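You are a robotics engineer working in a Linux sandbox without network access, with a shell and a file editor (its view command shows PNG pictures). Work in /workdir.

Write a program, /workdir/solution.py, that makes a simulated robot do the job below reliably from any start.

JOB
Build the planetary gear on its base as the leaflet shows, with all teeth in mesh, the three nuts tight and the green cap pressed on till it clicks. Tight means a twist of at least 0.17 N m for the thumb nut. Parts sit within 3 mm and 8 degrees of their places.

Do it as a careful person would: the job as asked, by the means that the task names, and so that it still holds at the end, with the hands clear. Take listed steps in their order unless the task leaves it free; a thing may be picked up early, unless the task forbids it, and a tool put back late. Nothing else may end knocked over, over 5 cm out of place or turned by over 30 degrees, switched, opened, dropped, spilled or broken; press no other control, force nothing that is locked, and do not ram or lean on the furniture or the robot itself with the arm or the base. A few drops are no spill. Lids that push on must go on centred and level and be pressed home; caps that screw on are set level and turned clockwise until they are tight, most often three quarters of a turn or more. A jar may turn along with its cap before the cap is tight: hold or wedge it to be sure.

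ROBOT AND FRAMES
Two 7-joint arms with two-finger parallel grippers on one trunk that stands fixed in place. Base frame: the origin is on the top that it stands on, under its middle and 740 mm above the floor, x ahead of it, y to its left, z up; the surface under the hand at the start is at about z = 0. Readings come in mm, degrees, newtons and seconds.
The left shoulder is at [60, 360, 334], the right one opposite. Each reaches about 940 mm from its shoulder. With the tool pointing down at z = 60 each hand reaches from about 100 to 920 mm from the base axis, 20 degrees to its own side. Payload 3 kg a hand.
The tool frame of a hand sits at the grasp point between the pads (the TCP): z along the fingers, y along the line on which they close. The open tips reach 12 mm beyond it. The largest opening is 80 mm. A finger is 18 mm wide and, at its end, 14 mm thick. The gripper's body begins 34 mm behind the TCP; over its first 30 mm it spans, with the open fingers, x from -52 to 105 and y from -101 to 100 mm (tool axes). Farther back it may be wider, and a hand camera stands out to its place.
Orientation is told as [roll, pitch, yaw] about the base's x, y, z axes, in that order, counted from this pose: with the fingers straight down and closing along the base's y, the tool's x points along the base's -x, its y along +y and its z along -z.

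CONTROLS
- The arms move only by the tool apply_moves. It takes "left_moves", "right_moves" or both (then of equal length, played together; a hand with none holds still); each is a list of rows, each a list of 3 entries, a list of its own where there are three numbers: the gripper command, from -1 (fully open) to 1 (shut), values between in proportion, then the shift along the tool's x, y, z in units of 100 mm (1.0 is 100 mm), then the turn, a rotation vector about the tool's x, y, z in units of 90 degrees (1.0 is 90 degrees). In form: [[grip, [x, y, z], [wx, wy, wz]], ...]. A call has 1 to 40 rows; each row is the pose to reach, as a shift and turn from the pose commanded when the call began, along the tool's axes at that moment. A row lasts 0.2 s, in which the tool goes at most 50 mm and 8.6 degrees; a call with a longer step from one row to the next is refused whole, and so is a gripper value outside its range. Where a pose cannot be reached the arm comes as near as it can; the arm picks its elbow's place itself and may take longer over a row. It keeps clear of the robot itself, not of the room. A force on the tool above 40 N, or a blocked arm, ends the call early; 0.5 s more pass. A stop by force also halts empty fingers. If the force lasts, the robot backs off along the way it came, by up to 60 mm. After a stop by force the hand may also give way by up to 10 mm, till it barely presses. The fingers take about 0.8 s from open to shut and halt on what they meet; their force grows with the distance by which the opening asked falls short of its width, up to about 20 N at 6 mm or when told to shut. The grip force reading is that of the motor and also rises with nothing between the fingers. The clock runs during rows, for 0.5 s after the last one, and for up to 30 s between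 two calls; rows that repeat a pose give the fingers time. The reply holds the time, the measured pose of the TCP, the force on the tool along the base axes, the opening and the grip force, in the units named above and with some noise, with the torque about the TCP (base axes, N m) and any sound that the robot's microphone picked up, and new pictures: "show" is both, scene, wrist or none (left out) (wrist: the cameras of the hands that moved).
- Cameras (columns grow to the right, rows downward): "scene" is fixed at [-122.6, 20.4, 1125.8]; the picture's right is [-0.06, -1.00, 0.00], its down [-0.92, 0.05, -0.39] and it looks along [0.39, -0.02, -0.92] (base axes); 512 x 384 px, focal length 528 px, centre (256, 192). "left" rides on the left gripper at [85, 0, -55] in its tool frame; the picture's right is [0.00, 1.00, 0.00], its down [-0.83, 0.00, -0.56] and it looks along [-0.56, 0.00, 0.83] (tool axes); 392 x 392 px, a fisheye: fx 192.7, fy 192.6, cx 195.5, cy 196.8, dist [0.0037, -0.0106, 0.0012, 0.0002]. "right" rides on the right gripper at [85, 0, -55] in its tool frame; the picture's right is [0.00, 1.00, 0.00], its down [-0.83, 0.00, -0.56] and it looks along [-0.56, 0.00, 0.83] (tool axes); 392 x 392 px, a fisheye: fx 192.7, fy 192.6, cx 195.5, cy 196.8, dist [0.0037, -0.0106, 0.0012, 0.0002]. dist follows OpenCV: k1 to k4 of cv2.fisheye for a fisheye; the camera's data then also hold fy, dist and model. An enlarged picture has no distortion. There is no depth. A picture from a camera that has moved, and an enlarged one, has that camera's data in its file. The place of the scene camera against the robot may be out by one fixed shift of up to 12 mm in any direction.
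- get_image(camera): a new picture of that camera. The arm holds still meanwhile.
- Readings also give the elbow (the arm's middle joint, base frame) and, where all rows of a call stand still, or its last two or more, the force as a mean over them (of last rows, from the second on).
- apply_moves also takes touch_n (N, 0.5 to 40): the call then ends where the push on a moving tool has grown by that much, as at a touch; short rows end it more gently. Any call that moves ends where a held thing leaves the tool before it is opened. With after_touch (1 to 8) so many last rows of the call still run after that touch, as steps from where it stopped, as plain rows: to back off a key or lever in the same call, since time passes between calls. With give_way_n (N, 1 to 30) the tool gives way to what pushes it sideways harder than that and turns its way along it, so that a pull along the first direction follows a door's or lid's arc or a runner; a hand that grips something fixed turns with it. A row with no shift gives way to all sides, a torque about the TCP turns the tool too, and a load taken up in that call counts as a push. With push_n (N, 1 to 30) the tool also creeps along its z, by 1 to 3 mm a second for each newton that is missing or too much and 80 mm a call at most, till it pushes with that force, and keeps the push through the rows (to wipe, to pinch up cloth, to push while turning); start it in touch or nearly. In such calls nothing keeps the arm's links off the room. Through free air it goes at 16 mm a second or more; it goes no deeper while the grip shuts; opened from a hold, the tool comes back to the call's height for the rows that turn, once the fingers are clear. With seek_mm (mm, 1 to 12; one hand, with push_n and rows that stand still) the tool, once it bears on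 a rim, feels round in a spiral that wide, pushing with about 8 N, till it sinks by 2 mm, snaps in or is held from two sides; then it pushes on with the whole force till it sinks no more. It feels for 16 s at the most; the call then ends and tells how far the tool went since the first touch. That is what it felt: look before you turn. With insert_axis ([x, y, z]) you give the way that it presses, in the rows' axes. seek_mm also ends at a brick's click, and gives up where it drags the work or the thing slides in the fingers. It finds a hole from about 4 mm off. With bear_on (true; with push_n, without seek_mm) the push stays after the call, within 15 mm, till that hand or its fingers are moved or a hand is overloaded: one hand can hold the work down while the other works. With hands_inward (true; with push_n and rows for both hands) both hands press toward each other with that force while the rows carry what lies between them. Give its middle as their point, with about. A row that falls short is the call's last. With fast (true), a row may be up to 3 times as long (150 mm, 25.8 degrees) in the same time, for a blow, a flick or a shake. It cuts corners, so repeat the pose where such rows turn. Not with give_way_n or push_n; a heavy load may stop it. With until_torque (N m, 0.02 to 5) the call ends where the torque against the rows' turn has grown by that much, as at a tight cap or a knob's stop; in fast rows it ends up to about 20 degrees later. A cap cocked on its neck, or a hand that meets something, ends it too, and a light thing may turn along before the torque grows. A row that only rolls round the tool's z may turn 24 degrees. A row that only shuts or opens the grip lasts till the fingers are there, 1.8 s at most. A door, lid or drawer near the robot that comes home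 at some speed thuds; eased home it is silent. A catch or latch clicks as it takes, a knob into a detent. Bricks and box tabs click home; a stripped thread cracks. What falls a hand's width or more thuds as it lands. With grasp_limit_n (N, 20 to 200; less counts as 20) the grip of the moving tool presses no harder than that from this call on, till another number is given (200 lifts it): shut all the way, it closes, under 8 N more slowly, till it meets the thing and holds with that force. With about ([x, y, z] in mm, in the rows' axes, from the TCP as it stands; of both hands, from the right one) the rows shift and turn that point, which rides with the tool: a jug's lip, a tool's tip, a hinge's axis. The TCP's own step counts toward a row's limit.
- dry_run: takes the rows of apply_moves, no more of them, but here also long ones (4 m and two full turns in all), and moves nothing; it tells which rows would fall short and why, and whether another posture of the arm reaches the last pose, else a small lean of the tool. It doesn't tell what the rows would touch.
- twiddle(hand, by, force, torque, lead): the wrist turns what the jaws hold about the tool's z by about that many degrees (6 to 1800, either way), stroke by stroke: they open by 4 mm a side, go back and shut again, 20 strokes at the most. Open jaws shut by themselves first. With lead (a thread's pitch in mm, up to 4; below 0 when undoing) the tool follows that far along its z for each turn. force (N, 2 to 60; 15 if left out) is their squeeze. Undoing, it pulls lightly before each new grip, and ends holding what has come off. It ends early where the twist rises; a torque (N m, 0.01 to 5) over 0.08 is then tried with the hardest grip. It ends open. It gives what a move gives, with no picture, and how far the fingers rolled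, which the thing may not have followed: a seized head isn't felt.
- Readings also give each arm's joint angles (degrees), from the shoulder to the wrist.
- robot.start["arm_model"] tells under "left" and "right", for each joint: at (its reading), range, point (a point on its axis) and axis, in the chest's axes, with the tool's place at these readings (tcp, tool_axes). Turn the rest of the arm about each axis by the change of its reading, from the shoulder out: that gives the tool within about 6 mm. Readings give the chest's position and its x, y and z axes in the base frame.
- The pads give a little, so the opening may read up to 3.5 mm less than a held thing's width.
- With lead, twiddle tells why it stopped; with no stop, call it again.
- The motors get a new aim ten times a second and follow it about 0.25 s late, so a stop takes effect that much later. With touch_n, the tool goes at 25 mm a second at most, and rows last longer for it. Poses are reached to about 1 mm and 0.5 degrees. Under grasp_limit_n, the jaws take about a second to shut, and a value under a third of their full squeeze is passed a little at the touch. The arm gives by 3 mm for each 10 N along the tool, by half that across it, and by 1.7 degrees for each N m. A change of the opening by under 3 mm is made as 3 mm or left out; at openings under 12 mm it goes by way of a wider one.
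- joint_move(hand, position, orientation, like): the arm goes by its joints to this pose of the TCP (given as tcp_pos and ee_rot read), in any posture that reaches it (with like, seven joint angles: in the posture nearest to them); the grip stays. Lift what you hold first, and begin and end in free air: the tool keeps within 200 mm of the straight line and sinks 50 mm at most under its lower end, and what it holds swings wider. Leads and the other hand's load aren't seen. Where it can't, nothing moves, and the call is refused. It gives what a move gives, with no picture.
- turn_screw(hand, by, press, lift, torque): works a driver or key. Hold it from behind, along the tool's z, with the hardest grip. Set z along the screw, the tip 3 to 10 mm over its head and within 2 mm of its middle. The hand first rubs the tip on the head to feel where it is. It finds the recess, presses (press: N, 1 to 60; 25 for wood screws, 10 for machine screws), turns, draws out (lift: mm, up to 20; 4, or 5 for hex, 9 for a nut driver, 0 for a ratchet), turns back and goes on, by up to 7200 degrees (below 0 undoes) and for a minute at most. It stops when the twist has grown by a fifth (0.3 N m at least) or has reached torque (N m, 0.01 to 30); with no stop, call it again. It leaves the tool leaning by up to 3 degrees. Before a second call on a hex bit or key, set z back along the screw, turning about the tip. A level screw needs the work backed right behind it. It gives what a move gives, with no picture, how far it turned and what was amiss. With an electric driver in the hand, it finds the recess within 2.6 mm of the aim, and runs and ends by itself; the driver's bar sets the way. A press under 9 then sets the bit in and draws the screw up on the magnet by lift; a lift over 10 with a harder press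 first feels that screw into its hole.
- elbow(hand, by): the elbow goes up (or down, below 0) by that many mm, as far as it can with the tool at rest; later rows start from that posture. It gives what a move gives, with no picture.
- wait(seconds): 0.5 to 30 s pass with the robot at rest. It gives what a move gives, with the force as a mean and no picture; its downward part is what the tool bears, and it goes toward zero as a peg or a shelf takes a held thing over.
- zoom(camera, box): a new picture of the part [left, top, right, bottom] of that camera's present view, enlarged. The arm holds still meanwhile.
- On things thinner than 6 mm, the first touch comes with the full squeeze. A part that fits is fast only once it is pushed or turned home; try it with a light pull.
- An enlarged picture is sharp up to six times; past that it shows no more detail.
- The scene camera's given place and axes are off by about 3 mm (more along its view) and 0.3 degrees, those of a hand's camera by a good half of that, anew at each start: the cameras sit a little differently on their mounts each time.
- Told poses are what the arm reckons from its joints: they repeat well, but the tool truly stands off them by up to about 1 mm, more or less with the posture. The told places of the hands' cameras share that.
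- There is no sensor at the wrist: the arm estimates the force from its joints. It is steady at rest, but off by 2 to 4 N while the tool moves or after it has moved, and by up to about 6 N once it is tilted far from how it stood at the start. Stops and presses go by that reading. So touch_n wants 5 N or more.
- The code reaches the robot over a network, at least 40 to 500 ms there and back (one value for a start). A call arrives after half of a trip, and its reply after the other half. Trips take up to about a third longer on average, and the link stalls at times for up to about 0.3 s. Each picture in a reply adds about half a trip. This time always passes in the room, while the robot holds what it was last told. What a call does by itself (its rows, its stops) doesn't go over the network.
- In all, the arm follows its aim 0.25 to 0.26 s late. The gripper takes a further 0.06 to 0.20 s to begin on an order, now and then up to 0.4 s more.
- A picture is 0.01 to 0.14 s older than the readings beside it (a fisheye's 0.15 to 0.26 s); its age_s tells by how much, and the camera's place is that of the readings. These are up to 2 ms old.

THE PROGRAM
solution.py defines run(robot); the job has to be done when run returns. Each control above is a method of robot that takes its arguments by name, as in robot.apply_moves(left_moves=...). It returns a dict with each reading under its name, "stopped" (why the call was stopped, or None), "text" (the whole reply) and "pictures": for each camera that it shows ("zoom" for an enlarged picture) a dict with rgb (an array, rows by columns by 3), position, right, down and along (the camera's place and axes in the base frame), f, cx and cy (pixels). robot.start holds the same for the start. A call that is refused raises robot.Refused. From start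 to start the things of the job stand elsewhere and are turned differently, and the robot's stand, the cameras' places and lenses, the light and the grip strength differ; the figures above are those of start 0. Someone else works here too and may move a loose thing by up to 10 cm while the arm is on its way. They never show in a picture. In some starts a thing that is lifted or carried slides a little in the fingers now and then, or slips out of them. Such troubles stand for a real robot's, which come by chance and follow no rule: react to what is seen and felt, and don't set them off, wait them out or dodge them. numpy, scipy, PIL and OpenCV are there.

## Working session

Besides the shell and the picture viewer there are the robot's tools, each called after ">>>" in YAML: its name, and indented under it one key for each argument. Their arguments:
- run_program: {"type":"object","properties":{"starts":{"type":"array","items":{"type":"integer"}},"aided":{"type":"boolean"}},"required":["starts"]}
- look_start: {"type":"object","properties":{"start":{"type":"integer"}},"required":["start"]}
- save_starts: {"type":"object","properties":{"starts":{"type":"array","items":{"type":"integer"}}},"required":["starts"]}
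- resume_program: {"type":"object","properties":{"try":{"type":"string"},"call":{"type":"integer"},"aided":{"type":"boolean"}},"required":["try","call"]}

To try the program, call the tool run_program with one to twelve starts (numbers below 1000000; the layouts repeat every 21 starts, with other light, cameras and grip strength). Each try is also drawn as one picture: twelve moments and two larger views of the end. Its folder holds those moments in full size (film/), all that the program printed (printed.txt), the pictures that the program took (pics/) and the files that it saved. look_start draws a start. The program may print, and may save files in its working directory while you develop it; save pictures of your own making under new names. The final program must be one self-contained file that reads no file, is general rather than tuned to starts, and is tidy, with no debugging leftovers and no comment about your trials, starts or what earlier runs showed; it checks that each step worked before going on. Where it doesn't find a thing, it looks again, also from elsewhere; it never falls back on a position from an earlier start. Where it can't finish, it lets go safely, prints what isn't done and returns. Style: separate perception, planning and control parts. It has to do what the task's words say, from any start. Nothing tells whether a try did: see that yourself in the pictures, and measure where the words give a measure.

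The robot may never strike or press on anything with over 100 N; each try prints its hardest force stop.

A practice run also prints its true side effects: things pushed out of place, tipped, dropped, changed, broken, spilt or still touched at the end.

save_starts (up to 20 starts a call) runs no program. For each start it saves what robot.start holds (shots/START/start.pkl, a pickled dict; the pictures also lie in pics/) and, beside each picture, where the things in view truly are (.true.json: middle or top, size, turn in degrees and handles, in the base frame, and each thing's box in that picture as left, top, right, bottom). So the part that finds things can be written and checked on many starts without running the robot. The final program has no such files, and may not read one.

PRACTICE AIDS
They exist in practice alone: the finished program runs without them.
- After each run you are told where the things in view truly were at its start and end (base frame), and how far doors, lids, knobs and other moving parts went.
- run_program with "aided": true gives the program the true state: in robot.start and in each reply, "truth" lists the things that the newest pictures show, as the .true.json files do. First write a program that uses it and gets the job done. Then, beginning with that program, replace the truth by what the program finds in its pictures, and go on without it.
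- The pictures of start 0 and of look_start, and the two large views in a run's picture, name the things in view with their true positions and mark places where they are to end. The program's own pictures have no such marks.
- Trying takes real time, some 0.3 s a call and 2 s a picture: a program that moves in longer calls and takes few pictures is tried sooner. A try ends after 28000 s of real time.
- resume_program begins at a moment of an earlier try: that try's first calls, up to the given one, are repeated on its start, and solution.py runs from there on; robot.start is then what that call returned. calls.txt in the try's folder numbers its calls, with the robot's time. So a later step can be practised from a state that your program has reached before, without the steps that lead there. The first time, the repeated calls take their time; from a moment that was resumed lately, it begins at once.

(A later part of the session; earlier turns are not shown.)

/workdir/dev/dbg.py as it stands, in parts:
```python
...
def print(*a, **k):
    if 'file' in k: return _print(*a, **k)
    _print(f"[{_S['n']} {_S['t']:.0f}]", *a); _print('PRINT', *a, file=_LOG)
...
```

>>> run_program:
  starts: [300,301,312,313,314,315,316,317,318,319,320,321]

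```text
start 300: the program ran to its end; ended at 1031 s after 632 calls; force stops 0; side effects: none; picture: runs/026_start300/film.png
truly, at the start (base frame, mm): bronze bush middle [466.0, 319.0, 5.0], turned -79.0 degrees; planet carrier middle [407.0, 193.0, 11.0], turned -101.0 degrees; ring gear middle [231.0, 217.0, 13.0], turned -101.0 degrees; planet gear middle [211.0, 378.0, 9.0], turned -116.0 degrees; planet gear middle [288.0, 352.0, 9.0], turned -75.0 degrees; planet gear middle [341.0, 447.0, 9.0], turned -103.0 degrees; sun gear middle [388.0, 285.0, 12.0], turned -73.0 degrees; planet carrier middle [346.0, -185.0, 11.0], turned -73.0 degrees; ring gear middle [182.0, -206.0, 13.0], turned -68.0 degrees; planet gear middle [205.0, -366.0, 9.0], turned -111.0 degrees; planet gear middle [377.0, -334.0, 9.0], turned -91.0 degrees; planet gear middle [219.0, -462.0, 9.0], turned -59.0 degrees; sun gear middle [384.0, -507.0, 12.0], turned -115.0 degrees; top bridge middle [530.0, -312.0, 8.0], turned -96.0 degrees; white handwheel middle [542.0, 370.0, 14.0], turned -95.0 degrees; thumb nut middle [424.0, 43.0, 7.0], turned -75.0 degrees
truly, at the end (base frame, mm): planet carrier middle [287.0, -10.0, 59.0], turned -90.0 degrees; ring gear middle [304.0, -10.0, 27.0], turned -90.0 degrees; planet gear middle [314.0, 22.0, 63.0], turned -133.0 degrees; planet gear middle [259.0, -10.0, 38.0], turned -74.0 degrees; planet gear middle [313.0, 21.0, 38.0], turned -134.0 degrees; sun gear middle [295.0, -10.0, 41.0], turned -90.0 degrees; ring gear middle [303.0, -9.0, 51.0], turned -90.0 degrees; planet gear middle [260.0, -10.0, 63.0], turned -105.0 degrees; planet gear middle [313.0, -41.0, 38.0], turned -74.0 degrees; planet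 gear middle [313.0, -41.0, 63.0], turned -16.0 degrees; sun gear middle [295.0, -10.0, 66.0], turned -90.0 degrees; top bridge middle [314.0, -9.0, 72.0], turned -90.0 degrees; white handwheel middle [295.0, -10.0, 87.0], turned -90.0 degrees; thumb nut middle [258.0, -74.0, 86.0], turned -70.0 degrees; thumb nut middle [258.0, 54.0, 86.0], turned -106.0 degrees; thumb nut middle [369.0, -10.0, 86.0], turned -86.0 degrees
Trouble: the left arm was stopped: stopped in row 5 (left hand): the held thing left the tool; the commanded pose is now the measured one.
The gear is built.

start 301: the program ran to its end; ended at 1206 s after 701 calls; force stops 0; side effects: none; picture: runs/026_start301/film.png
truly, at the start (base frame, mm): bronze bush middle [577.0, 231.0, 5.0], turned -98.0 degrees; planet carrier middle [328.0, 209.0, 11.0], turned -77.0 degrees; ring gear middle [185.0, 201.0, 13.0], turned -87.0 degrees; planet gear middle [245.0, 346.0, 9.0], turned -55.0 degrees; planet gear middle [335.0, 306.0, 9.0], turned -58.0 degrees; planet gear middle [330.0, 438.0, 9.0], turned -117.0 degrees; sun gear middle [498.0, 280.0, 12.0], turned -109.0 degrees; planet carrier middle [400.0, -107.0, 11.0], turned -75.0 degrees; ring gear middle [216.0, -124.0, 13.0], turned -108.0 degrees; planet gear middle [240.0, -335.0, 9.0], turned -128.0 degrees; planet gear middle [343.0, -292.0, 9.0], turned -68.0 degrees; planet gear middle [402.0, -459.0, 9.0], turned -94.0 degrees; sun gear middle [321.0, -508.0, 12.0], turned -101.0 degrees; top bridge middle [472.0, -335.0, 8.0], turned -89.0 degrees; white handwheel middle [484.0, 362.0, 14.0], turned -102.0 degrees; thumb nut middle [426.0, 75.0, 7.0], turned -71.0 degrees
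truly, at the end (base frame, mm): planet carrier middle [299.0, -18.0, 34.0], turned 30.0 degrees; ring gear middle [304.0, -10.0, 51.0], turned -90.0 degrees; planet gear middle [313.0, -41.0, 63.0], turned -75.0 degrees; planet gear middle [313.0, 20.0, 63.0], turned -134.0 degrees; planet carrier middle [287.0, -11.0, 59.0], turned -90.0 degrees; ring gear middle [304.0, -10.0, 26.0], turned -90.0 degrees; planet gear middle [260.0, -11.0, 63.0], turned -105.0 degrees; planet gear middle [259.0, -10.0, 38.0], turned -46.0 degrees; planet gear middle [313.0, -41.0, 38.0], turned -74.0 degrees; sun gear middle [296.0, -10.0, 66.0], turned -30.0 degrees; top bridge middle [314.0, -10.0, 72.0], turned -90.0 degrees; white handwheel middle [296.0, -11.0, 87.0], turned -89.0 degrees; thumb nut middle [258.0, 54.0, 86.0], turned -141.0 degrees; thumb nut middle [369.0, -10.0, 86.0], turned -165.0 degrees; thumb nut middle [258.0, -74.0, 86.0], turned -104.0 degrees; green centre cap middle [295.0, -11.0, 104.0], turned -112.0 degrees
Trouble: the left arm was stopped: stopped in row 5 (left hand): the held thing left the tool; the commanded pose is now the measured one.
Trouble: the left arm was stopped: stopped in row 4 (left hand): the held thing left the tool; the commanded pose is now the measured one.
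The gear is built.

start 312: the program ran to its end; ended at 1230 s after 642 calls; force stops 1, the hardest at 40 N; side effects: none; picture: runs/026_start312/film.png
truly, at the start (base frame, mm): bronze bush middle [478.0, 289.0, 5.0], turned -109.0 degrees; planet carrier middle [401.0, 208.0, 11.0], turned -97.0 degrees; ring gear middle [192.0, 222.0, 13.0], turned -90.0 degrees; planet gear middle [180.0, 343.0, 9.0], turned -63.0 degrees; planet gear middle [409.0, 298.0, 9.0], turned -76.0 degrees; planet gear middle [254.0, 450.0, 9.0], turned -119.0 degrees; sun gear middle [312.0, 229.0, 12.0], turned -108.0 degrees; planet carrier middle [407.0, -132.0, 11.0], turned -85.0 degrees; ring gear middle [179.0, -132.0, 13.0], turned -103.0 degrees; planet gear middle [228.0, -347.0, 9.0], turned -91.0 degrees; planet gear middle [308.0, -311.0, 9.0], turned -104.0 degrees; sun gear middle [376.0, -473.0, 12.0], turned -117.0 degrees; top bridge middle [438.0, -328.0, 8.0], turned -87.0 degrees; white handwheel middle [540.0, 254.0, 14.0], turned -91.0 degrees; thumb nut middle [313.0, 106.0, 7.0], turned -122.0 degrees; thumb nut middle [466.0, 341.0, 7.0], turned -108.0 degrees
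truly, at the end (base frame, mm): bronze bush middle [295.0, -10.0, 18.0], turned -89.0 degrees; planet carrier middle [286.0, -10.0, 34.0], turned -90.0 degrees; ring gear middle [303.0, -10.0, 51.0], turned -90.0 degrees; planet gear middle [259.0, -10.0, 63.0], turned -45.0 degrees; planet gear middle [312.0, 22.0, 38.0], turned -75.0 degrees; planet gear middle [259.0, -9.0, 38.0], turned -134.0 degrees; sun gear middle [296.0, -11.0, 66.0], turned -150.0 degrees; planet carrier middle [286.0, -10.0, 59.0], turned -90.0 degrees; ring gear middle [303.0, -10.0, 27.0], turned -90.0 degrees; planet gear middle [313.0, -41.0, 63.0], turned -106.0 degrees; planet gear middle [313.0, -41.0, 38.0], turned -76.0 degrees; planet gear middle [313.0, 21.0, 63.0], turned -74.0 degrees; sun gear middle [295.0, -9.0, 41.0], turned -90.0 degrees; top bridge middle [314.0, -10.0, 72.0], turned -90.0 degrees; white handwheel middle [296.0, -10.0, 87.0], turned -90.0 degrees; thumb nut middle [258.0, 54.0, 86.0], turned -136.0 degrees
The gear is built.

start 313: the program ran to its end; ended at 1175 s after 634 calls; force stops 0; side effects: none; picture: runs/026_start313/film.png
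truly, at the start (base frame, mm): bronze bush middle [462.0, 321.0, 5.0], turned -82.0 degrees; planet carrier middle [406.0, 210.0, 11.0], turned -95.0 degrees; ring gear middle [241.0, 209.0, 13.0], turned -72.0 degrees; planet gear middle [253.0, 351.0, 9.0], turned -108.0 degrees; planet gear middle [320.0, 340.0, 9.0], turned -90.0 degrees; planet gear middle [182.0, 399.0, 9.0], turned -74.0 degrees; sun gear middle [377.0, 317.0, 12.0], turned -87.0 degrees; planet carrier middle [342.0, -176.0, 11.0], turned -57.0 degrees; ring gear middle [172.0, -105.0, 13.0], turned -101.0 degrees; planet gear middle [224.0, -259.0, 9.0], turned -73.0 degrees; planet gear middle [327.0, -285.0, 9.0], turned -84.0 degrees; planet gear middle [290.0, -397.0, 9.0], turned -128.0 degrees; sun gear middle [420.0, -470.0, 12.0], turned -123.0 degrees; top bridge middle [532.0, -343.0, 8.0], turned -85.0 degrees; white handwheel middle [576.0, 290.0, 14.0], turned -79.0 degrees; thumb nut middle [433.0, 107.0, 7.0], turned -79.0 degrees
truly, at the end (base frame, mm): bronze bush middle [295.0, -10.0, 18.0], turned -82.0 degrees; planet carrier middle [286.0, -10.0, 34.0], turned -91.0 degrees; ring gear middle [304.0, -10.0, 26.0], turned -90.0 degrees; planet gear middle [313.0, 21.0, 63.0], turned -104.0 degrees; planet gear middle [260.0, -10.0, 38.0], turned -107.0 degrees; planet gear middle [259.0, -10.0, 63.0], turned -105.0 degrees; sun gear middle [296.0, -11.0, 66.0], turned -91.0 degrees; planet carrier middle [286.0, -11.0, 59.0], turned -90.0 degrees; ring gear middle [303.0, -10.0, 51.0], turned -90.0 degrees; planet gear middle [313.0, -42.0, 63.0], turned -76.0 degrees; planet gear middle [313.0, -42.0, 38.0], turned -76.0 degrees; planet gear middle [314.0,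 20.0, 38.0], turned -135.0 degrees; sun gear middle [295.0, -11.0, 41.0], turned -90.0 degrees; top bridge middle [314.0, -10.0, 72.0], turned -90.0 degrees; white handwheel middle [296.0, -11.0, 87.0], turned -90.0 degrees; thumb nut middle [258.0, -74.0, 86.0], turned -169.0 degrees
The gear is built.

start 314: the program ran to its end; ended at 1061 s after 620 calls; force stops 0; side effects: none; picture: runs/026_start314/film.png
truly, at the start (base frame, mm): bronze bush middle [543.0, 258.0, 5.0], turned -123.0 degrees; planet carrier middle [422.0, 194.0, 11.0], turned -90.0 degrees; ring gear middle [282.0, 179.0, 13.0], turned -96.0 degrees; planet gear middle [232.0, 346.0, 9.0], turned -91.0 degrees; planet gear middle [375.0, 321.0, 9.0], turned -92.0 degrees; planet gear middle [262.0, 457.0, 9.0], turned -125.0 degrees; sun gear middle [433.0, 279.0, 12.0], turned -91.0 degrees; planet carrier middle [382.0, -131.0, 11.0], turned -97.0 degrees; ring gear middle [189.0, -193.0, 13.0], turned -73.0 degrees; planet gear middle [256.0, -325.0, 9.0], turned -79.0 degrees; planet gear middle [364.0, -250.0, 9.0], turned -96.0 degrees; planet gear middle [334.0, -349.0, 9.0], turned -120.0 degrees; sun gear middle [377.0, -492.0, 12.0], turned -88.0 degrees; top bridge middle [509.0, -339.0, 8.0], turned -93.0 degrees; white handwheel middle [484.0, 351.0, 14.0], turned -108.0 degrees; thumb nut middle [433.0, 15.0, 7.0], turned -55.0 degrees
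truly, at the end (base frame, mm): ring gear middle [290.0, -3.0, 26.0], turned 30.0 degrees; planet gear middle [259.0, -11.0, 63.0], turned -105.0 degrees; planet gear middle [313.0, 21.0, 38.0], turned -105.0 degrees; planet gear middle [313.0, 21.0, 63.0], turned -135.0 degrees; planet carrier middle [287.0, -11.0, 59.0], turned -90.0 degrees; ring gear middle [303.0, -10.0, 51.0], turned -90.0 degrees; planet gear middle [313.0, -42.0, 63.0], turned -76.0 degrees; planet gear middle [313.0, -42.0, 38.0], turned -76.0 degrees; planet gear middle [259.0, -10.0, 38.0], turned -105.0 degrees; sun gear middle [294.0, -10.0, 66.0], turned -30.0 degrees; top bridge middle [313.0, -10.0, 72.0], turned -90.0 degrees; white handwheel middle [295.0, -10.0, 87.0], turned -150.0 degrees; thumb nut middle [258.0, -74.0, 86.0], turned -111.0 degrees; thumb nut middle [258.0, 54.0, 86.0], turned -174.0 degrees; thumb nut middle [369.0, -10.0, 86.0], turned -135.0 degrees; green centre cap middle [294.0, -10.0, 104.0], turned -120.0 degrees
The gear is built.

start 315: the program ran to its end; ended at 1173 s after 687 calls; force stops 0; side effects: none; picture: runs/026_start315/film.png
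truly, at the start (base frame, mm): bronze bush middle [519.0, 245.0, 5.0], turned -76.0 degrees; planet carrier middle [364.0, 199.0, 11.0], turned -100.0 degrees; ring gear middle [167.0, 72.0, 13.0], turned -74.0 degrees; planet gear middle [198.0, 263.0, 9.0], turned -69.0 degrees; planet gear middle [266.0, 253.0, 9.0], turned -71.0 degrees; planet gear middle [219.0, 375.0, 9.0], turned -57.0 degrees; sun gear middle [439.0, 293.0, 12.0], turned -75.0 degrees; planet carrier middle [424.0, -121.0, 11.0], turned -111.0 degrees; ring gear middle [224.0, -143.0, 13.0], turned -72.0 degrees; planet gear middle [208.0, -276.0, 9.0], turned -103.0 degrees; planet gear middle [295.0, -281.0, 9.0], turned -87.0 degrees; planet gear middle [176.0, -376.0, 9.0], turned -89.0 degrees; sun gear middle [456.0, -477.0, 12.0], turned -72.0 degrees; top bridge middle [450.0, -344.0, 8.0], turned -89.0 degrees; white handwheel middle [465.0, 369.0, 14.0], turned -68.0 degrees; thumb nut middle [426.0, 85.0, 7.0], turned -125.0 degrees
truly, at the end (base frame, mm): ring gear middle [303.0, -10.0, 51.0], turned -90.0 degrees; planet gear middle [313.0, -41.0, 38.0], turned -74.0 degrees; planet gear middle [313.0, 22.0, 38.0], turned -75.0 degrees; planet gear middle [313.0, 21.0, 63.0], turned -43.0 degrees; planet carrier middle [286.0, -11.0, 59.0], turned -90.0 degrees; ring gear middle [303.0, -9.0, 27.0], turned -90.0 degrees; planet gear middle [313.0, -42.0, 63.0], turned -105.0 degrees; planet gear middle [259.0, -10.0, 38.0], turned -76.0 degrees; planet gear middle [259.0, -10.0, 63.0], turned -75.0 degrees; sun gear middle [295.0, -11.0, 66.0], turned -31.0 degrees; top bridge middle [313.0, -10.0, 72.0], turned -90.0 degrees; white handwheel middle [295.0, -11.0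, 87.0], turned -151.0 degrees; thumb nut middle [258.0, -74.0, 86.0], turned 149.0 degrees; thumb nut middle [258.0, 54.0, 86.0], turned -108.0 degrees; thumb nut middle [369.0, -10.0, 86.0], turned -160.0 degrees; green centre cap middle [295.0, -11.0, 102.0], turned -71.0 degrees
Trouble: the right arm was stopped: stopped in row 2 (right hand): the arm was blocked (arm near the robot's body); the commanded pose is now the measured one.
Trouble: the fingers missed the carrier.
The gear is built.

start 316: the program ran to its end; ended at 1478 s after 698 calls; force stops 0; side effects: none; picture: runs/026_start316/film.png
truly, at the start (base frame, mm): bronze bush middle [462.0, 324.0, 5.0], turned -89.0 degrees; planet carrier middle [383.0, 204.0, 11.0], turned -83.0 degrees; ring gear middle [212.0, 130.0, 13.0], turned -103.0 degrees; planet gear middle [171.0, 306.0, 9.0], turned -78.0 degrees; planet gear middle [319.0, 330.0, 9.0], turned -74.0 degrees; planet gear middle [342.0, 458.0, 9.0], turned -118.0 degrees; sun gear middle [382.0, 289.0, 12.0], turned -91.0 degrees; planet carrier middle [408.0, -183.0, 11.0], turned -120.0 degrees; ring gear middle [256.0, -193.0, 13.0], turned -98.0 degrees; planet gear middle [204.0, -377.0, 9.0], turned -120.0 degrees; planet gear middle [337.0, -343.0, 9.0], turned -73.0 degrees; planet gear middle [291.0, -442.0, 9.0], turned -101.0 degrees; sun gear middle [387.0, -431.0, 12.0], turned -64.0 degrees; top bridge middle [515.0, -338.0, 8.0], turned -99.0 degrees; white handwheel middle [552.0, 286.0, 14.0], turned -87.0 degrees; thumb nut middle [382.0, 102.0, 7.0], turned -74.0 degrees
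truly, at the end (base frame, mm): ring gear middle [304.0, -9.0, 51.0], turned -90.0 degrees; planet gear middle [259.0, -10.0, 63.0], turned -75.0 degrees; planet gear middle [259.0, -10.0, 38.0], turned -73.0 degrees; planet gear middle [313.0, 21.0, 38.0], turned -135.0 degrees; sun gear middle [295.0, -9.0, 41.0], turned -90.0 degrees; planet carrier middle [286.0, -10.0, 59.0], turned -89.0 degrees; ring gear middle [303.0, -10.0, 27.0], turned -90.0 degrees; planet gear middle [313.0, 22.0, 63.0], turned -104.0 degrees; planet gear middle [314.0, -41.0, 38.0], turned -46.0 degrees; planet gear middle [313.0, -40.0, 63.0], turned -75.0 degrees; sun gear middle [295.0, -10.0, 66.0], turned -30.0 degrees; top bridge middle [313.0, -9.0, 72.0], turned -90.0 degrees; white handwheel middle [295.0, -10.0, 87.0], turned -90.0 degrees; thumb nut middle [258.0, 54.0, 86.0], turned -110.0 degrees; thumb nut middle [369.0, -10.0, 86.0], turned -128.0 degrees; thumb nut middle [258.0, -74.0, 86.0], turned -90.0 degrees
Trouble: the left arm was stopped: stopped in row 5 (left hand): the held thing left the tool; the commanded pose is now the measured one.
Trouble: the right arm was stopped: stopped in row 4 (right hand): the held thing left the tool; the commanded pose is now the measured one.
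The gear is built.

start 317: the program ran to its end; ended at 1282 s after 721 calls; force stops 0; side effects: none; picture: runs/026_start317/film.png
truly, at the start (base frame, mm): bronze bush middle [549.0, 283.0, 5.0], turned -95.0 degrees; planet carrier middle [389.0, 189.0, 11.0], turned -99.0 degrees; ring gear middle [161.0, 212.0, 13.0], turned -89.0 degrees; planet gear middle [179.0, 355.0, 9.0], turned -126.0 degrees; planet gear middle [282.0, 293.0, 9.0], turned -60.0 degrees; planet gear middle [284.0, 458.0, 9.0], turned -124.0 degrees; sun gear middle [283.0, 190.0, 12.0], turned -88.0 degrees; planet carrier middle [425.0, -157.0, 11.0], turned -103.0 degrees; ring gear middle [252.0, -228.0, 13.0], turned -70.0 degrees; planet gear middle [220.0, -375.0, 9.0], turned -87.0 degrees; planet gear middle [281.0, -363.0, 9.0], turned -78.0 degrees; planet gear middle [265.0, -469.0, 9.0], turned -77.0 degrees; sun gear middle [349.0, -450.0, 12.0], turned -112.0 degrees; top bridge middle [501.0, -328.0, 8.0], turned -115.0 degrees; white handwheel middle [502.0, 384.0, 14.0], turned -123.0 degrees; thumb nut middle [408.0, 39.0, 7.0], turned -118.0 degrees
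truly, at the end (base frame, mm): planet carrier middle [286.0, -10.0, 59.0], turned -91.0 degrees; ring gear middle [290.0, -17.0, 51.0], turned 150.0 degrees; planet gear middle [259.0, -10.0, 63.0], turned -105.0 degrees; planet gear middle [314.0, -41.0, 38.0], turned -44.0 degrees; planet gear middle [313.0, 21.0, 38.0], turned -165.0 degrees; sun gear middle [295.0, -10.0, 66.0], turned -90.0 degrees; ring gear middle [304.0, -10.0, 27.0], turned -90.0 degrees; planet gear middle [313.0, 21.0, 63.0], turned -75.0 degrees; planet gear middle [313.0, -41.0, 63.0], turned -46.0 degrees; planet gear middle [259.0, -10.0, 38.0], turned -45.0 degrees; sun gear middle [295.0, -10.0, 41.0], turned -90.0 degrees; top bridge middle [313.0, -10.0, 72.0], turned -90.0 degrees; white handwheel middle [295.0, -10.0, 87.0], turned -150.0 degrees; thumb nut middle [258.0, -74.0, 86.0], turned 179.0 degrees; thumb nut middle [258.0, 54.0, 86.0], turned -119.0 degrees; thumb nut middle [369.0, -10.0, 86.0], turned -121.0 degrees
Trouble: the right arm was stopped: stopped in row 12 (right hand): the held thing left the tool; the commanded pose is now the measured one.
Trouble: the ring sits askew in the fingers.
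The gear is built.

start 318: the program ran to its end; ended at 1166 s after 701 calls; force stops 1, the hardest at 40 N; side effects: none; picture: runs/026_start318/film.png
truly, at the start (base frame, mm): bronze bush middle [571.0, 234.0, 5.0], turned -90.0 degrees; planet carrier middle [417.0, 188.0, 11.0], turned -111.0 degrees; ring gear middle [258.0, 169.0, 13.0], turned -96.0 degrees; planet gear middle [247.0, 296.0, 9.0], turned -66.0 degrees; planet gear middle [325.0, 305.0, 9.0], turned -107.0 degrees; planet gear middle [395.0, 367.0, 9.0], turned -126.0 degrees; sun gear middle [507.0, 268.0, 12.0], turned -75.0 degrees; planet carrier middle [372.0, -166.0, 11.0], turned -67.0 degrees; ring gear middle [156.0, -184.0, 13.0], turned -60.0 degrees; planet gear middle [206.0, -391.0, 9.0], turned -121.0 degrees; planet gear middle [329.0, -357.0, 9.0], turned -81.0 degrees; planet gear middle [280.0, -482.0, 9.0], turned -62.0 degrees; sun gear middle [356.0, -508.0, 12.0], turned -115.0 degrees; top bridge middle [460.0, -342.0, 8.0], turned -93.0 degrees; white handwheel middle [556.0, 346.0, 14.0], turned -61.0 degrees; thumb nut middle [441.0, 33.0, 7.0], turned -90.0 degrees
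truly, at the end (base frame, mm): planet carrier middle [287.0, -10.0, 59.0], turned -90.0 degrees; ring gear middle [304.0, -10.0, 26.0], turned -90.0 degrees; planet gear middle [314.0, 21.0, 63.0], turned -74.0 degrees; planet gear middle [260.0, -10.0, 38.0], turned -136.0 degrees; sun gear middle [296.0, -10.0, 41.0], turned -90.0 degrees; ring gear middle [304.0, -10.0, 51.0], turned -90.0 degrees; planet gear middle [260.0, -10.0, 63.0], turned -105.0 degrees; planet gear middle [314.0, -41.0, 38.0], turned -45.0 degrees; planet gear middle [314.0, -42.0, 63.0], turned -45.0 degrees; sun gear middle [296.0, -10.0, 66.0], turned -90.0 degrees; top bridge middle [313.0, -10.0, 72.0], turned -90.0 degrees; white handwheel middle [296.0, -10.0, 87.0], turned -90.0 degrees; thumb nut middle [258.0, 54.0, 86.0], turned -153.0 degrees; thumb nut middle [369.0, -10.0, 86.0], turned -152.0 degrees; thumb nut middle [258.0, -74.0, 86.0], turned -115.0 degrees; green centre cap middle [296.0, -10.0, 102.0], turned -87.0 degrees
Trouble: the nut c does not go into its place.
The gear is built.

start 319: the program ran to its end; ended at 1174 s after 653 calls; force stops 0; side effects: none; picture: runs/026_start319/film.png
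truly, at the start (base frame, mm): bronze bush middle [515.0, 205.0, 5.0], turned -120.0 degrees; planet carrier middle [363.0, 35.0, 11.0], turned -96.0 degrees; ring gear middle [200.0, 86.0, 13.0], turned -73.0 degrees; planet gear middle [313.0, 246.0, 9.0], turned -109.0 degrees; planet gear middle [275.0, 336.0, 9.0], turned -102.0 degrees; sun gear middle [450.0, 229.0, 12.0], turned -62.0 degrees; planet carrier middle [322.0, -265.0, 11.0], turned -112.0 degrees; ring gear middle [139.0, -188.0, 13.0], turned -60.0 degrees; planet gear middle [195.0, -448.0, 9.0], turned -95.0 degrees; planet gear middle [345.0, -420.0, 9.0], turned -86.0 degrees; planet gear middle [148.0, -558.0, 9.0], turned -94.0 degrees; sun gear middle [366.0, -554.0, 12.0], turned -67.0 degrees; top bridge middle [482.0, -415.0, 8.0], turned -81.0 degrees; white handwheel middle [377.0, 135.0, 14.0], turned -90.0 degrees; thumb nut middle [424.0, -70.0, 7.0], turned -78.0 degrees; thumb nut middle [362.0, 307.0, 7.0], turned -91.0 degrees
truly, at the end (base frame, mm): planet carrier middle [287.0, -110.0, 59.0], turned -90.0 degrees; ring gear middle [290.0, -102.0, 27.0], turned 30.0 degrees; planet gear middle [259.0, -110.0, 63.0], turned -76.0 degrees; planet gear middle [313.0, -141.0, 38.0], turned -105.0 degrees; sun gear middle [295.0, -110.0, 66.0], turned -90.0 degrees; ring gear middle [291.0, -102.0, 51.0], turned 30.0 degrees; planet gear middle [313.0, -79.0, 63.0], turned -74.0 degrees; planet gear middle [313.0, -79.0, 38.0], turned -74.0 degrees; planet gear middle [313.0, -141.0, 63.0], turned -45.0 degrees; top bridge middle [314.0, -110.0, 72.0], turned -90.0 degrees; white handwheel middle [295.0, -110.0, 87.0], turned -90.0 degrees; thumb nut middle [258.0,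 -174.0, 86.0], turned -19.0 degrees; thumb nut middle [258.0, -46.0, 86.0], turned -121.0 degrees; thumb nut middle [369.0, -110.0, 86.0], turned -107.0 degrees; green centre cap middle [295.0, -110.0, 102.0], turned -148.0 degrees; tall black workpiece middle [335.0, 695.0, 19.0], turned 90.0 degrees
Trouble: the carrier does not lie as it did.
The gear is built.

start 320: the program ran to its end; ended at 1236 s after 667 calls; force stops 0; side effects: none; picture: runs/026_start320/film.png
truly, at the start (base frame, mm): bronze bush middle [486.0, 258.0, 5.0], turned -100.0 degrees; planet carrier middle [393.0, 203.0, 11.0], turned -96.0 degrees; ring gear middle [206.0, 99.0, 13.0], turned -61.0 degrees; planet gear middle [343.0, 350.0, 9.0], turned -107.0 degrees; sun gear middle [303.0, 272.0, 12.0], turned -117.0 degrees; planet carrier middle [394.0, -189.0, 11.0], turned -79.0 degrees; ring gear middle [236.0, -151.0, 13.0], turned -92.0 degrees; planet gear middle [175.0, -306.0, 9.0], turned -75.0 degrees; planet gear middle [222.0, -390.0, 9.0], turned -103.0 degrees; planet gear middle [303.0, -350.0, 9.0], turned -62.0 degrees; sun gear middle [417.0, -472.0, 12.0], turned -90.0 degrees; top bridge middle [467.0, -346.0, 8.0], turned -89.0 degrees; white handwheel middle [520.0, 369.0, 14.0], turned -111.0 degrees; thumb nut middle [409.0, -15.0, 7.0], turned -55.0 degrees; thumb nut middle [405.0, 361.0, 7.0], turned -82.0 degrees; thumb nut middle [582.0, -416.0, 7.0], turned -60.0 degrees
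truly, at the end (base frame, mm): bronze bush middle [295.0, -10.0, 18.0], turned -80.0 degrees; planet carrier middle [286.0, -10.0, 34.0], turned -91.0 degrees; ring gear middle [304.0, -10.0, 27.0], turned -90.0 degrees; planet gear middle [313.0, 21.0, 63.0], turned -43.0 degrees; planet gear middle [259.0, -10.0, 38.0], turned -134.0 degrees; planet gear middle [260.0, -11.0, 63.0], turned -165.0 degrees; sun gear middle [295.0, -11.0, 66.0], turned -150.0 degrees; planet carrier middle [287.0, -10.0, 59.0], turned -90.0 degrees; ring gear middle [304.0, -10.0, 51.0], turned -90.0 degrees; planet gear middle [314.0, -42.0, 63.0], turned -105.0 degrees; planet gear middle [313.0, 21.0, 38.0], turned -105.0 degrees; planet gear middle [313.0, -41.0, 38.0], turned -46.0 degrees; sun gear middle [295.0, -10.0, 41.0], turned -90.0 degrees; top bridge middle [314.0, -10.0, 72.0], turned -90.0 degrees; white handwheel middle [295.0, -11.0, 87.0], turned -90.0 degrees; thumb nut middle [258.0, 54.0, 86.0], turned -51.0 degrees
The gear is built.

start 321: the program ran to its end; ended at 1030 s after 612 calls; force stops 0; side effects: none; picture: runs/026_start321/film.png
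truly, at the start (base frame, mm): bronze bush middle [466.0, 319.0, 5.0], turned -79.0 degrees; planet carrier middle [407.0, 193.0, 11.0], turned -101.0 degrees; ring gear middle [231.0, 217.0, 13.0], turned -101.0 degrees; planet gear middle [211.0, 378.0, 9.0], turned -116.0 degrees; planet gear middle [288.0, 352.0, 9.0], turned -75.0 degrees; planet gear middle [341.0, 447.0, 9.0], turned -103.0 degrees; sun gear middle [388.0, 285.0, 12.0], turned -73.0 degrees; planet carrier middle [346.0, -185.0, 11.0], turned -73.0 degrees; ring gear middle [182.0, -206.0, 13.0], turned -68.0 degrees; planet gear middle [205.0, -366.0, 9.0], turned -111.0 degrees; planet gear middle [377.0, -334.0, 9.0], turned -91.0 degrees; planet gear middle [219.0, -462.0, 9.0], turned -59.0 degrees; sun gear middle [384.0, -507.0, 12.0], turned -115.0 degrees; top bridge middle [530.0, -312.0, 8.0], turned -96.0 degrees; white handwheel middle [542.0, 370.0, 14.0], turned -95.0 degrees; thumb nut middle [424.0, 43.0, 7.0], turned -75.0 degrees
truly, at the end (base frame, mm): planet carrier middle [286.0, -11.0, 59.0], turned -90.0 degrees; ring gear middle [304.0, -10.0, 27.0], turned -90.0 degrees; planet gear middle [313.0, 21.0, 63.0], turned -134.0 degrees; planet gear middle [259.0, -10.0, 38.0], turned -76.0 degrees; planet gear middle [313.0, 21.0, 38.0], turned -135.0 degrees; sun gear middle [295.0, -10.0, 41.0], turned -89.0 degrees; ring gear middle [303.0, -10.0, 51.0], turned -90.0 degrees; planet gear middle [259.0, -10.0, 63.0], turned -105.0 degrees; planet gear middle [313.0, -41.0, 38.0], turned -74.0 degrees; planet gear middle [313.0, -42.0, 63.0], turned -16.0 degrees; sun gear middle [295.0, -10.0, 66.0], turned -90.0 degrees; top bridge middle [313.0, -10.0,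 72.0], turned -90.0 degrees; white handwheel middle [295.0, -10.0, 87.0], turned -90.0 degrees; thumb nut middle [258.0, -74.0, 86.0], turned -77.0 degrees; thumb nut middle [258.0, 54.0, 86.0], turned -117.0 degrees; thumb nut middle [369.0, -10.0, 86.0], turned -95.0 degrees
The gear is built.
```

```bash
cd /workdir; cmp solution.py runs/026_start321/solution.py && echo same; python3 - <<'EOF'
import cv2,glob,json,numpy as np
ims=[]
for s in [300,301]+list(range(312,322)):
    f=sorted(glob.glob(f'runs/026_start{s}/film/*.png'))[-1]; im=cv2.imread(f)
    hsv=cv2.cvtColor(cv2.GaussianBlur(im,(0,0),2),cv2.COLOR_BGR2HSV)
    m=((hsv[...,0]>98)&(hsv[...,0]<122)&(hsv[...,1]>90)&(hsv[...,2]>50)).astype(np.uint8)
    d=cv2.blur(m.astype(np.float32),(61,61)); y,x=np.unravel_index(d.argmax(),d.shape); r=im.shape[1]//10
    c=cv2.getRectSubPix(im,(2*r,2*r),(float(x),float(y))); c=cv2.resize(c,(380,380),interpolation=cv2.INTER_CUBIC)
    cv2.putText(c,str(s),(5,20),0,.7,(0,255,255),2); ims.append(c)
print(im.shape)
cv2.imwrite('pics/end026.png',np.vstack([np.hstack(ims[i:i+4]) for i in range(0,12,4)]))
EOF
for s in 312 318; do cat runs/026_start$s/printed.txt | cut -c1-200; done; ls runs/026_start312
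```

```text
same
(400, 640, 3)
The gear is built.
Trouble: the nut c does not go into its place.
The gear is built.
calls.txt
film
film.png
pics
printed.txt
solution.py
```

View /workdir/pics/end026.png

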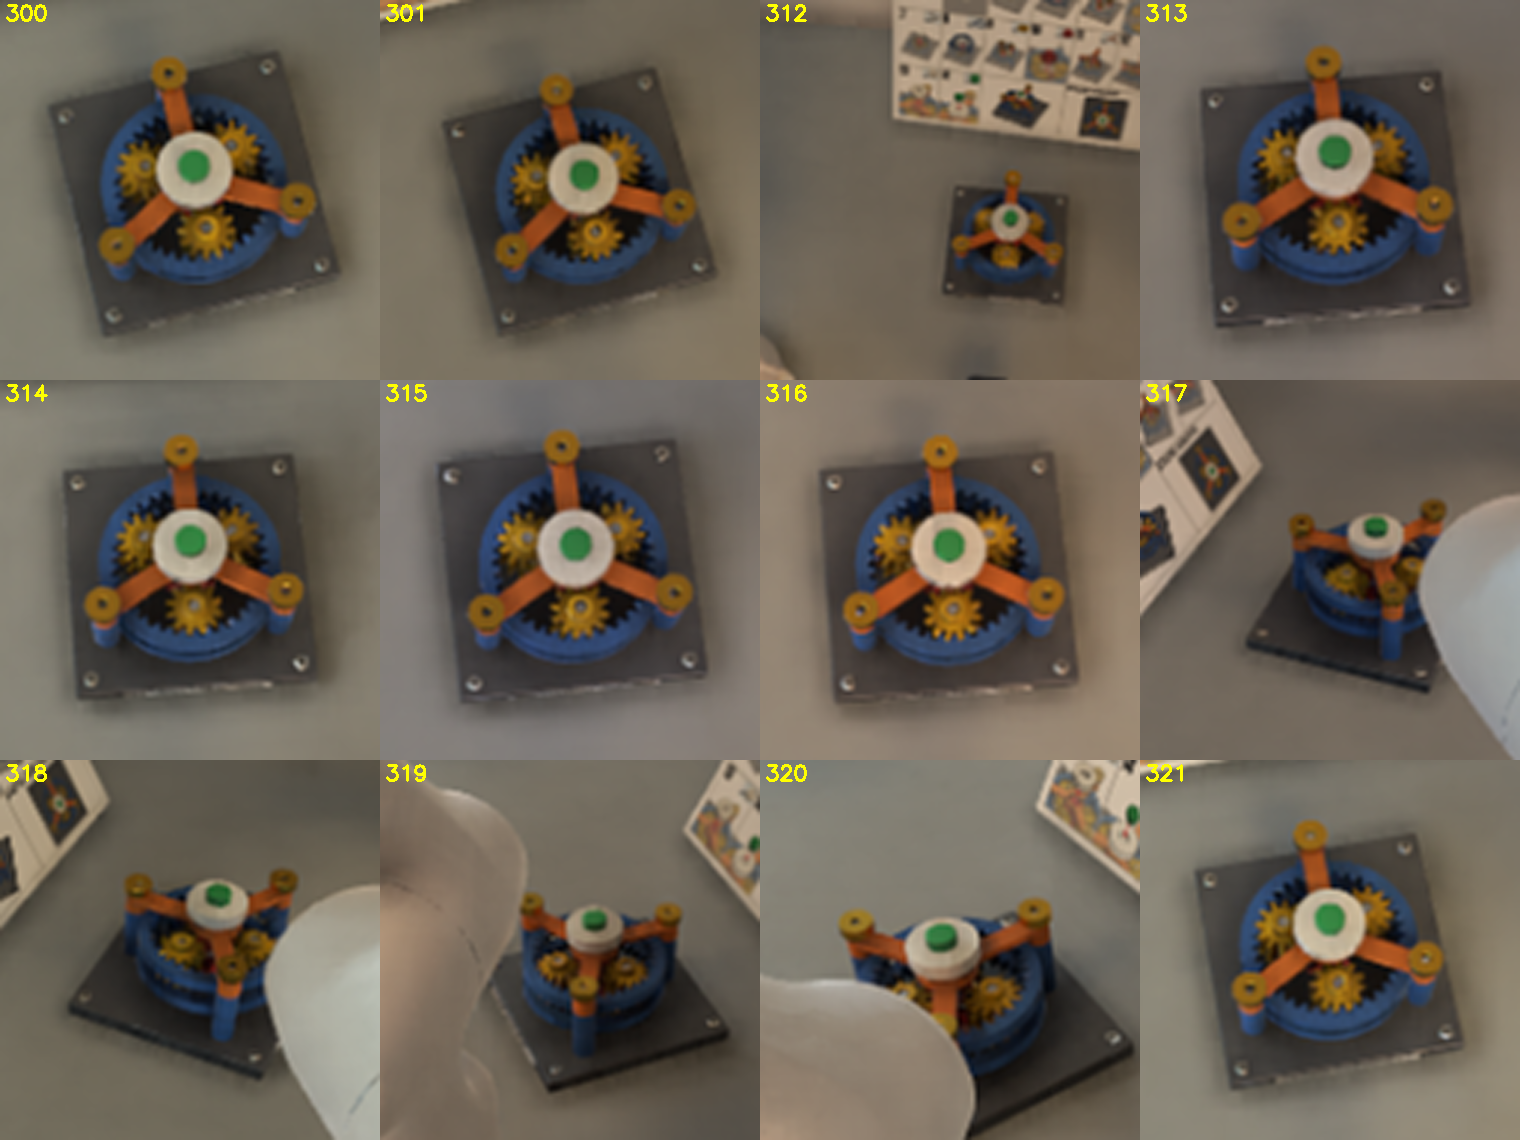

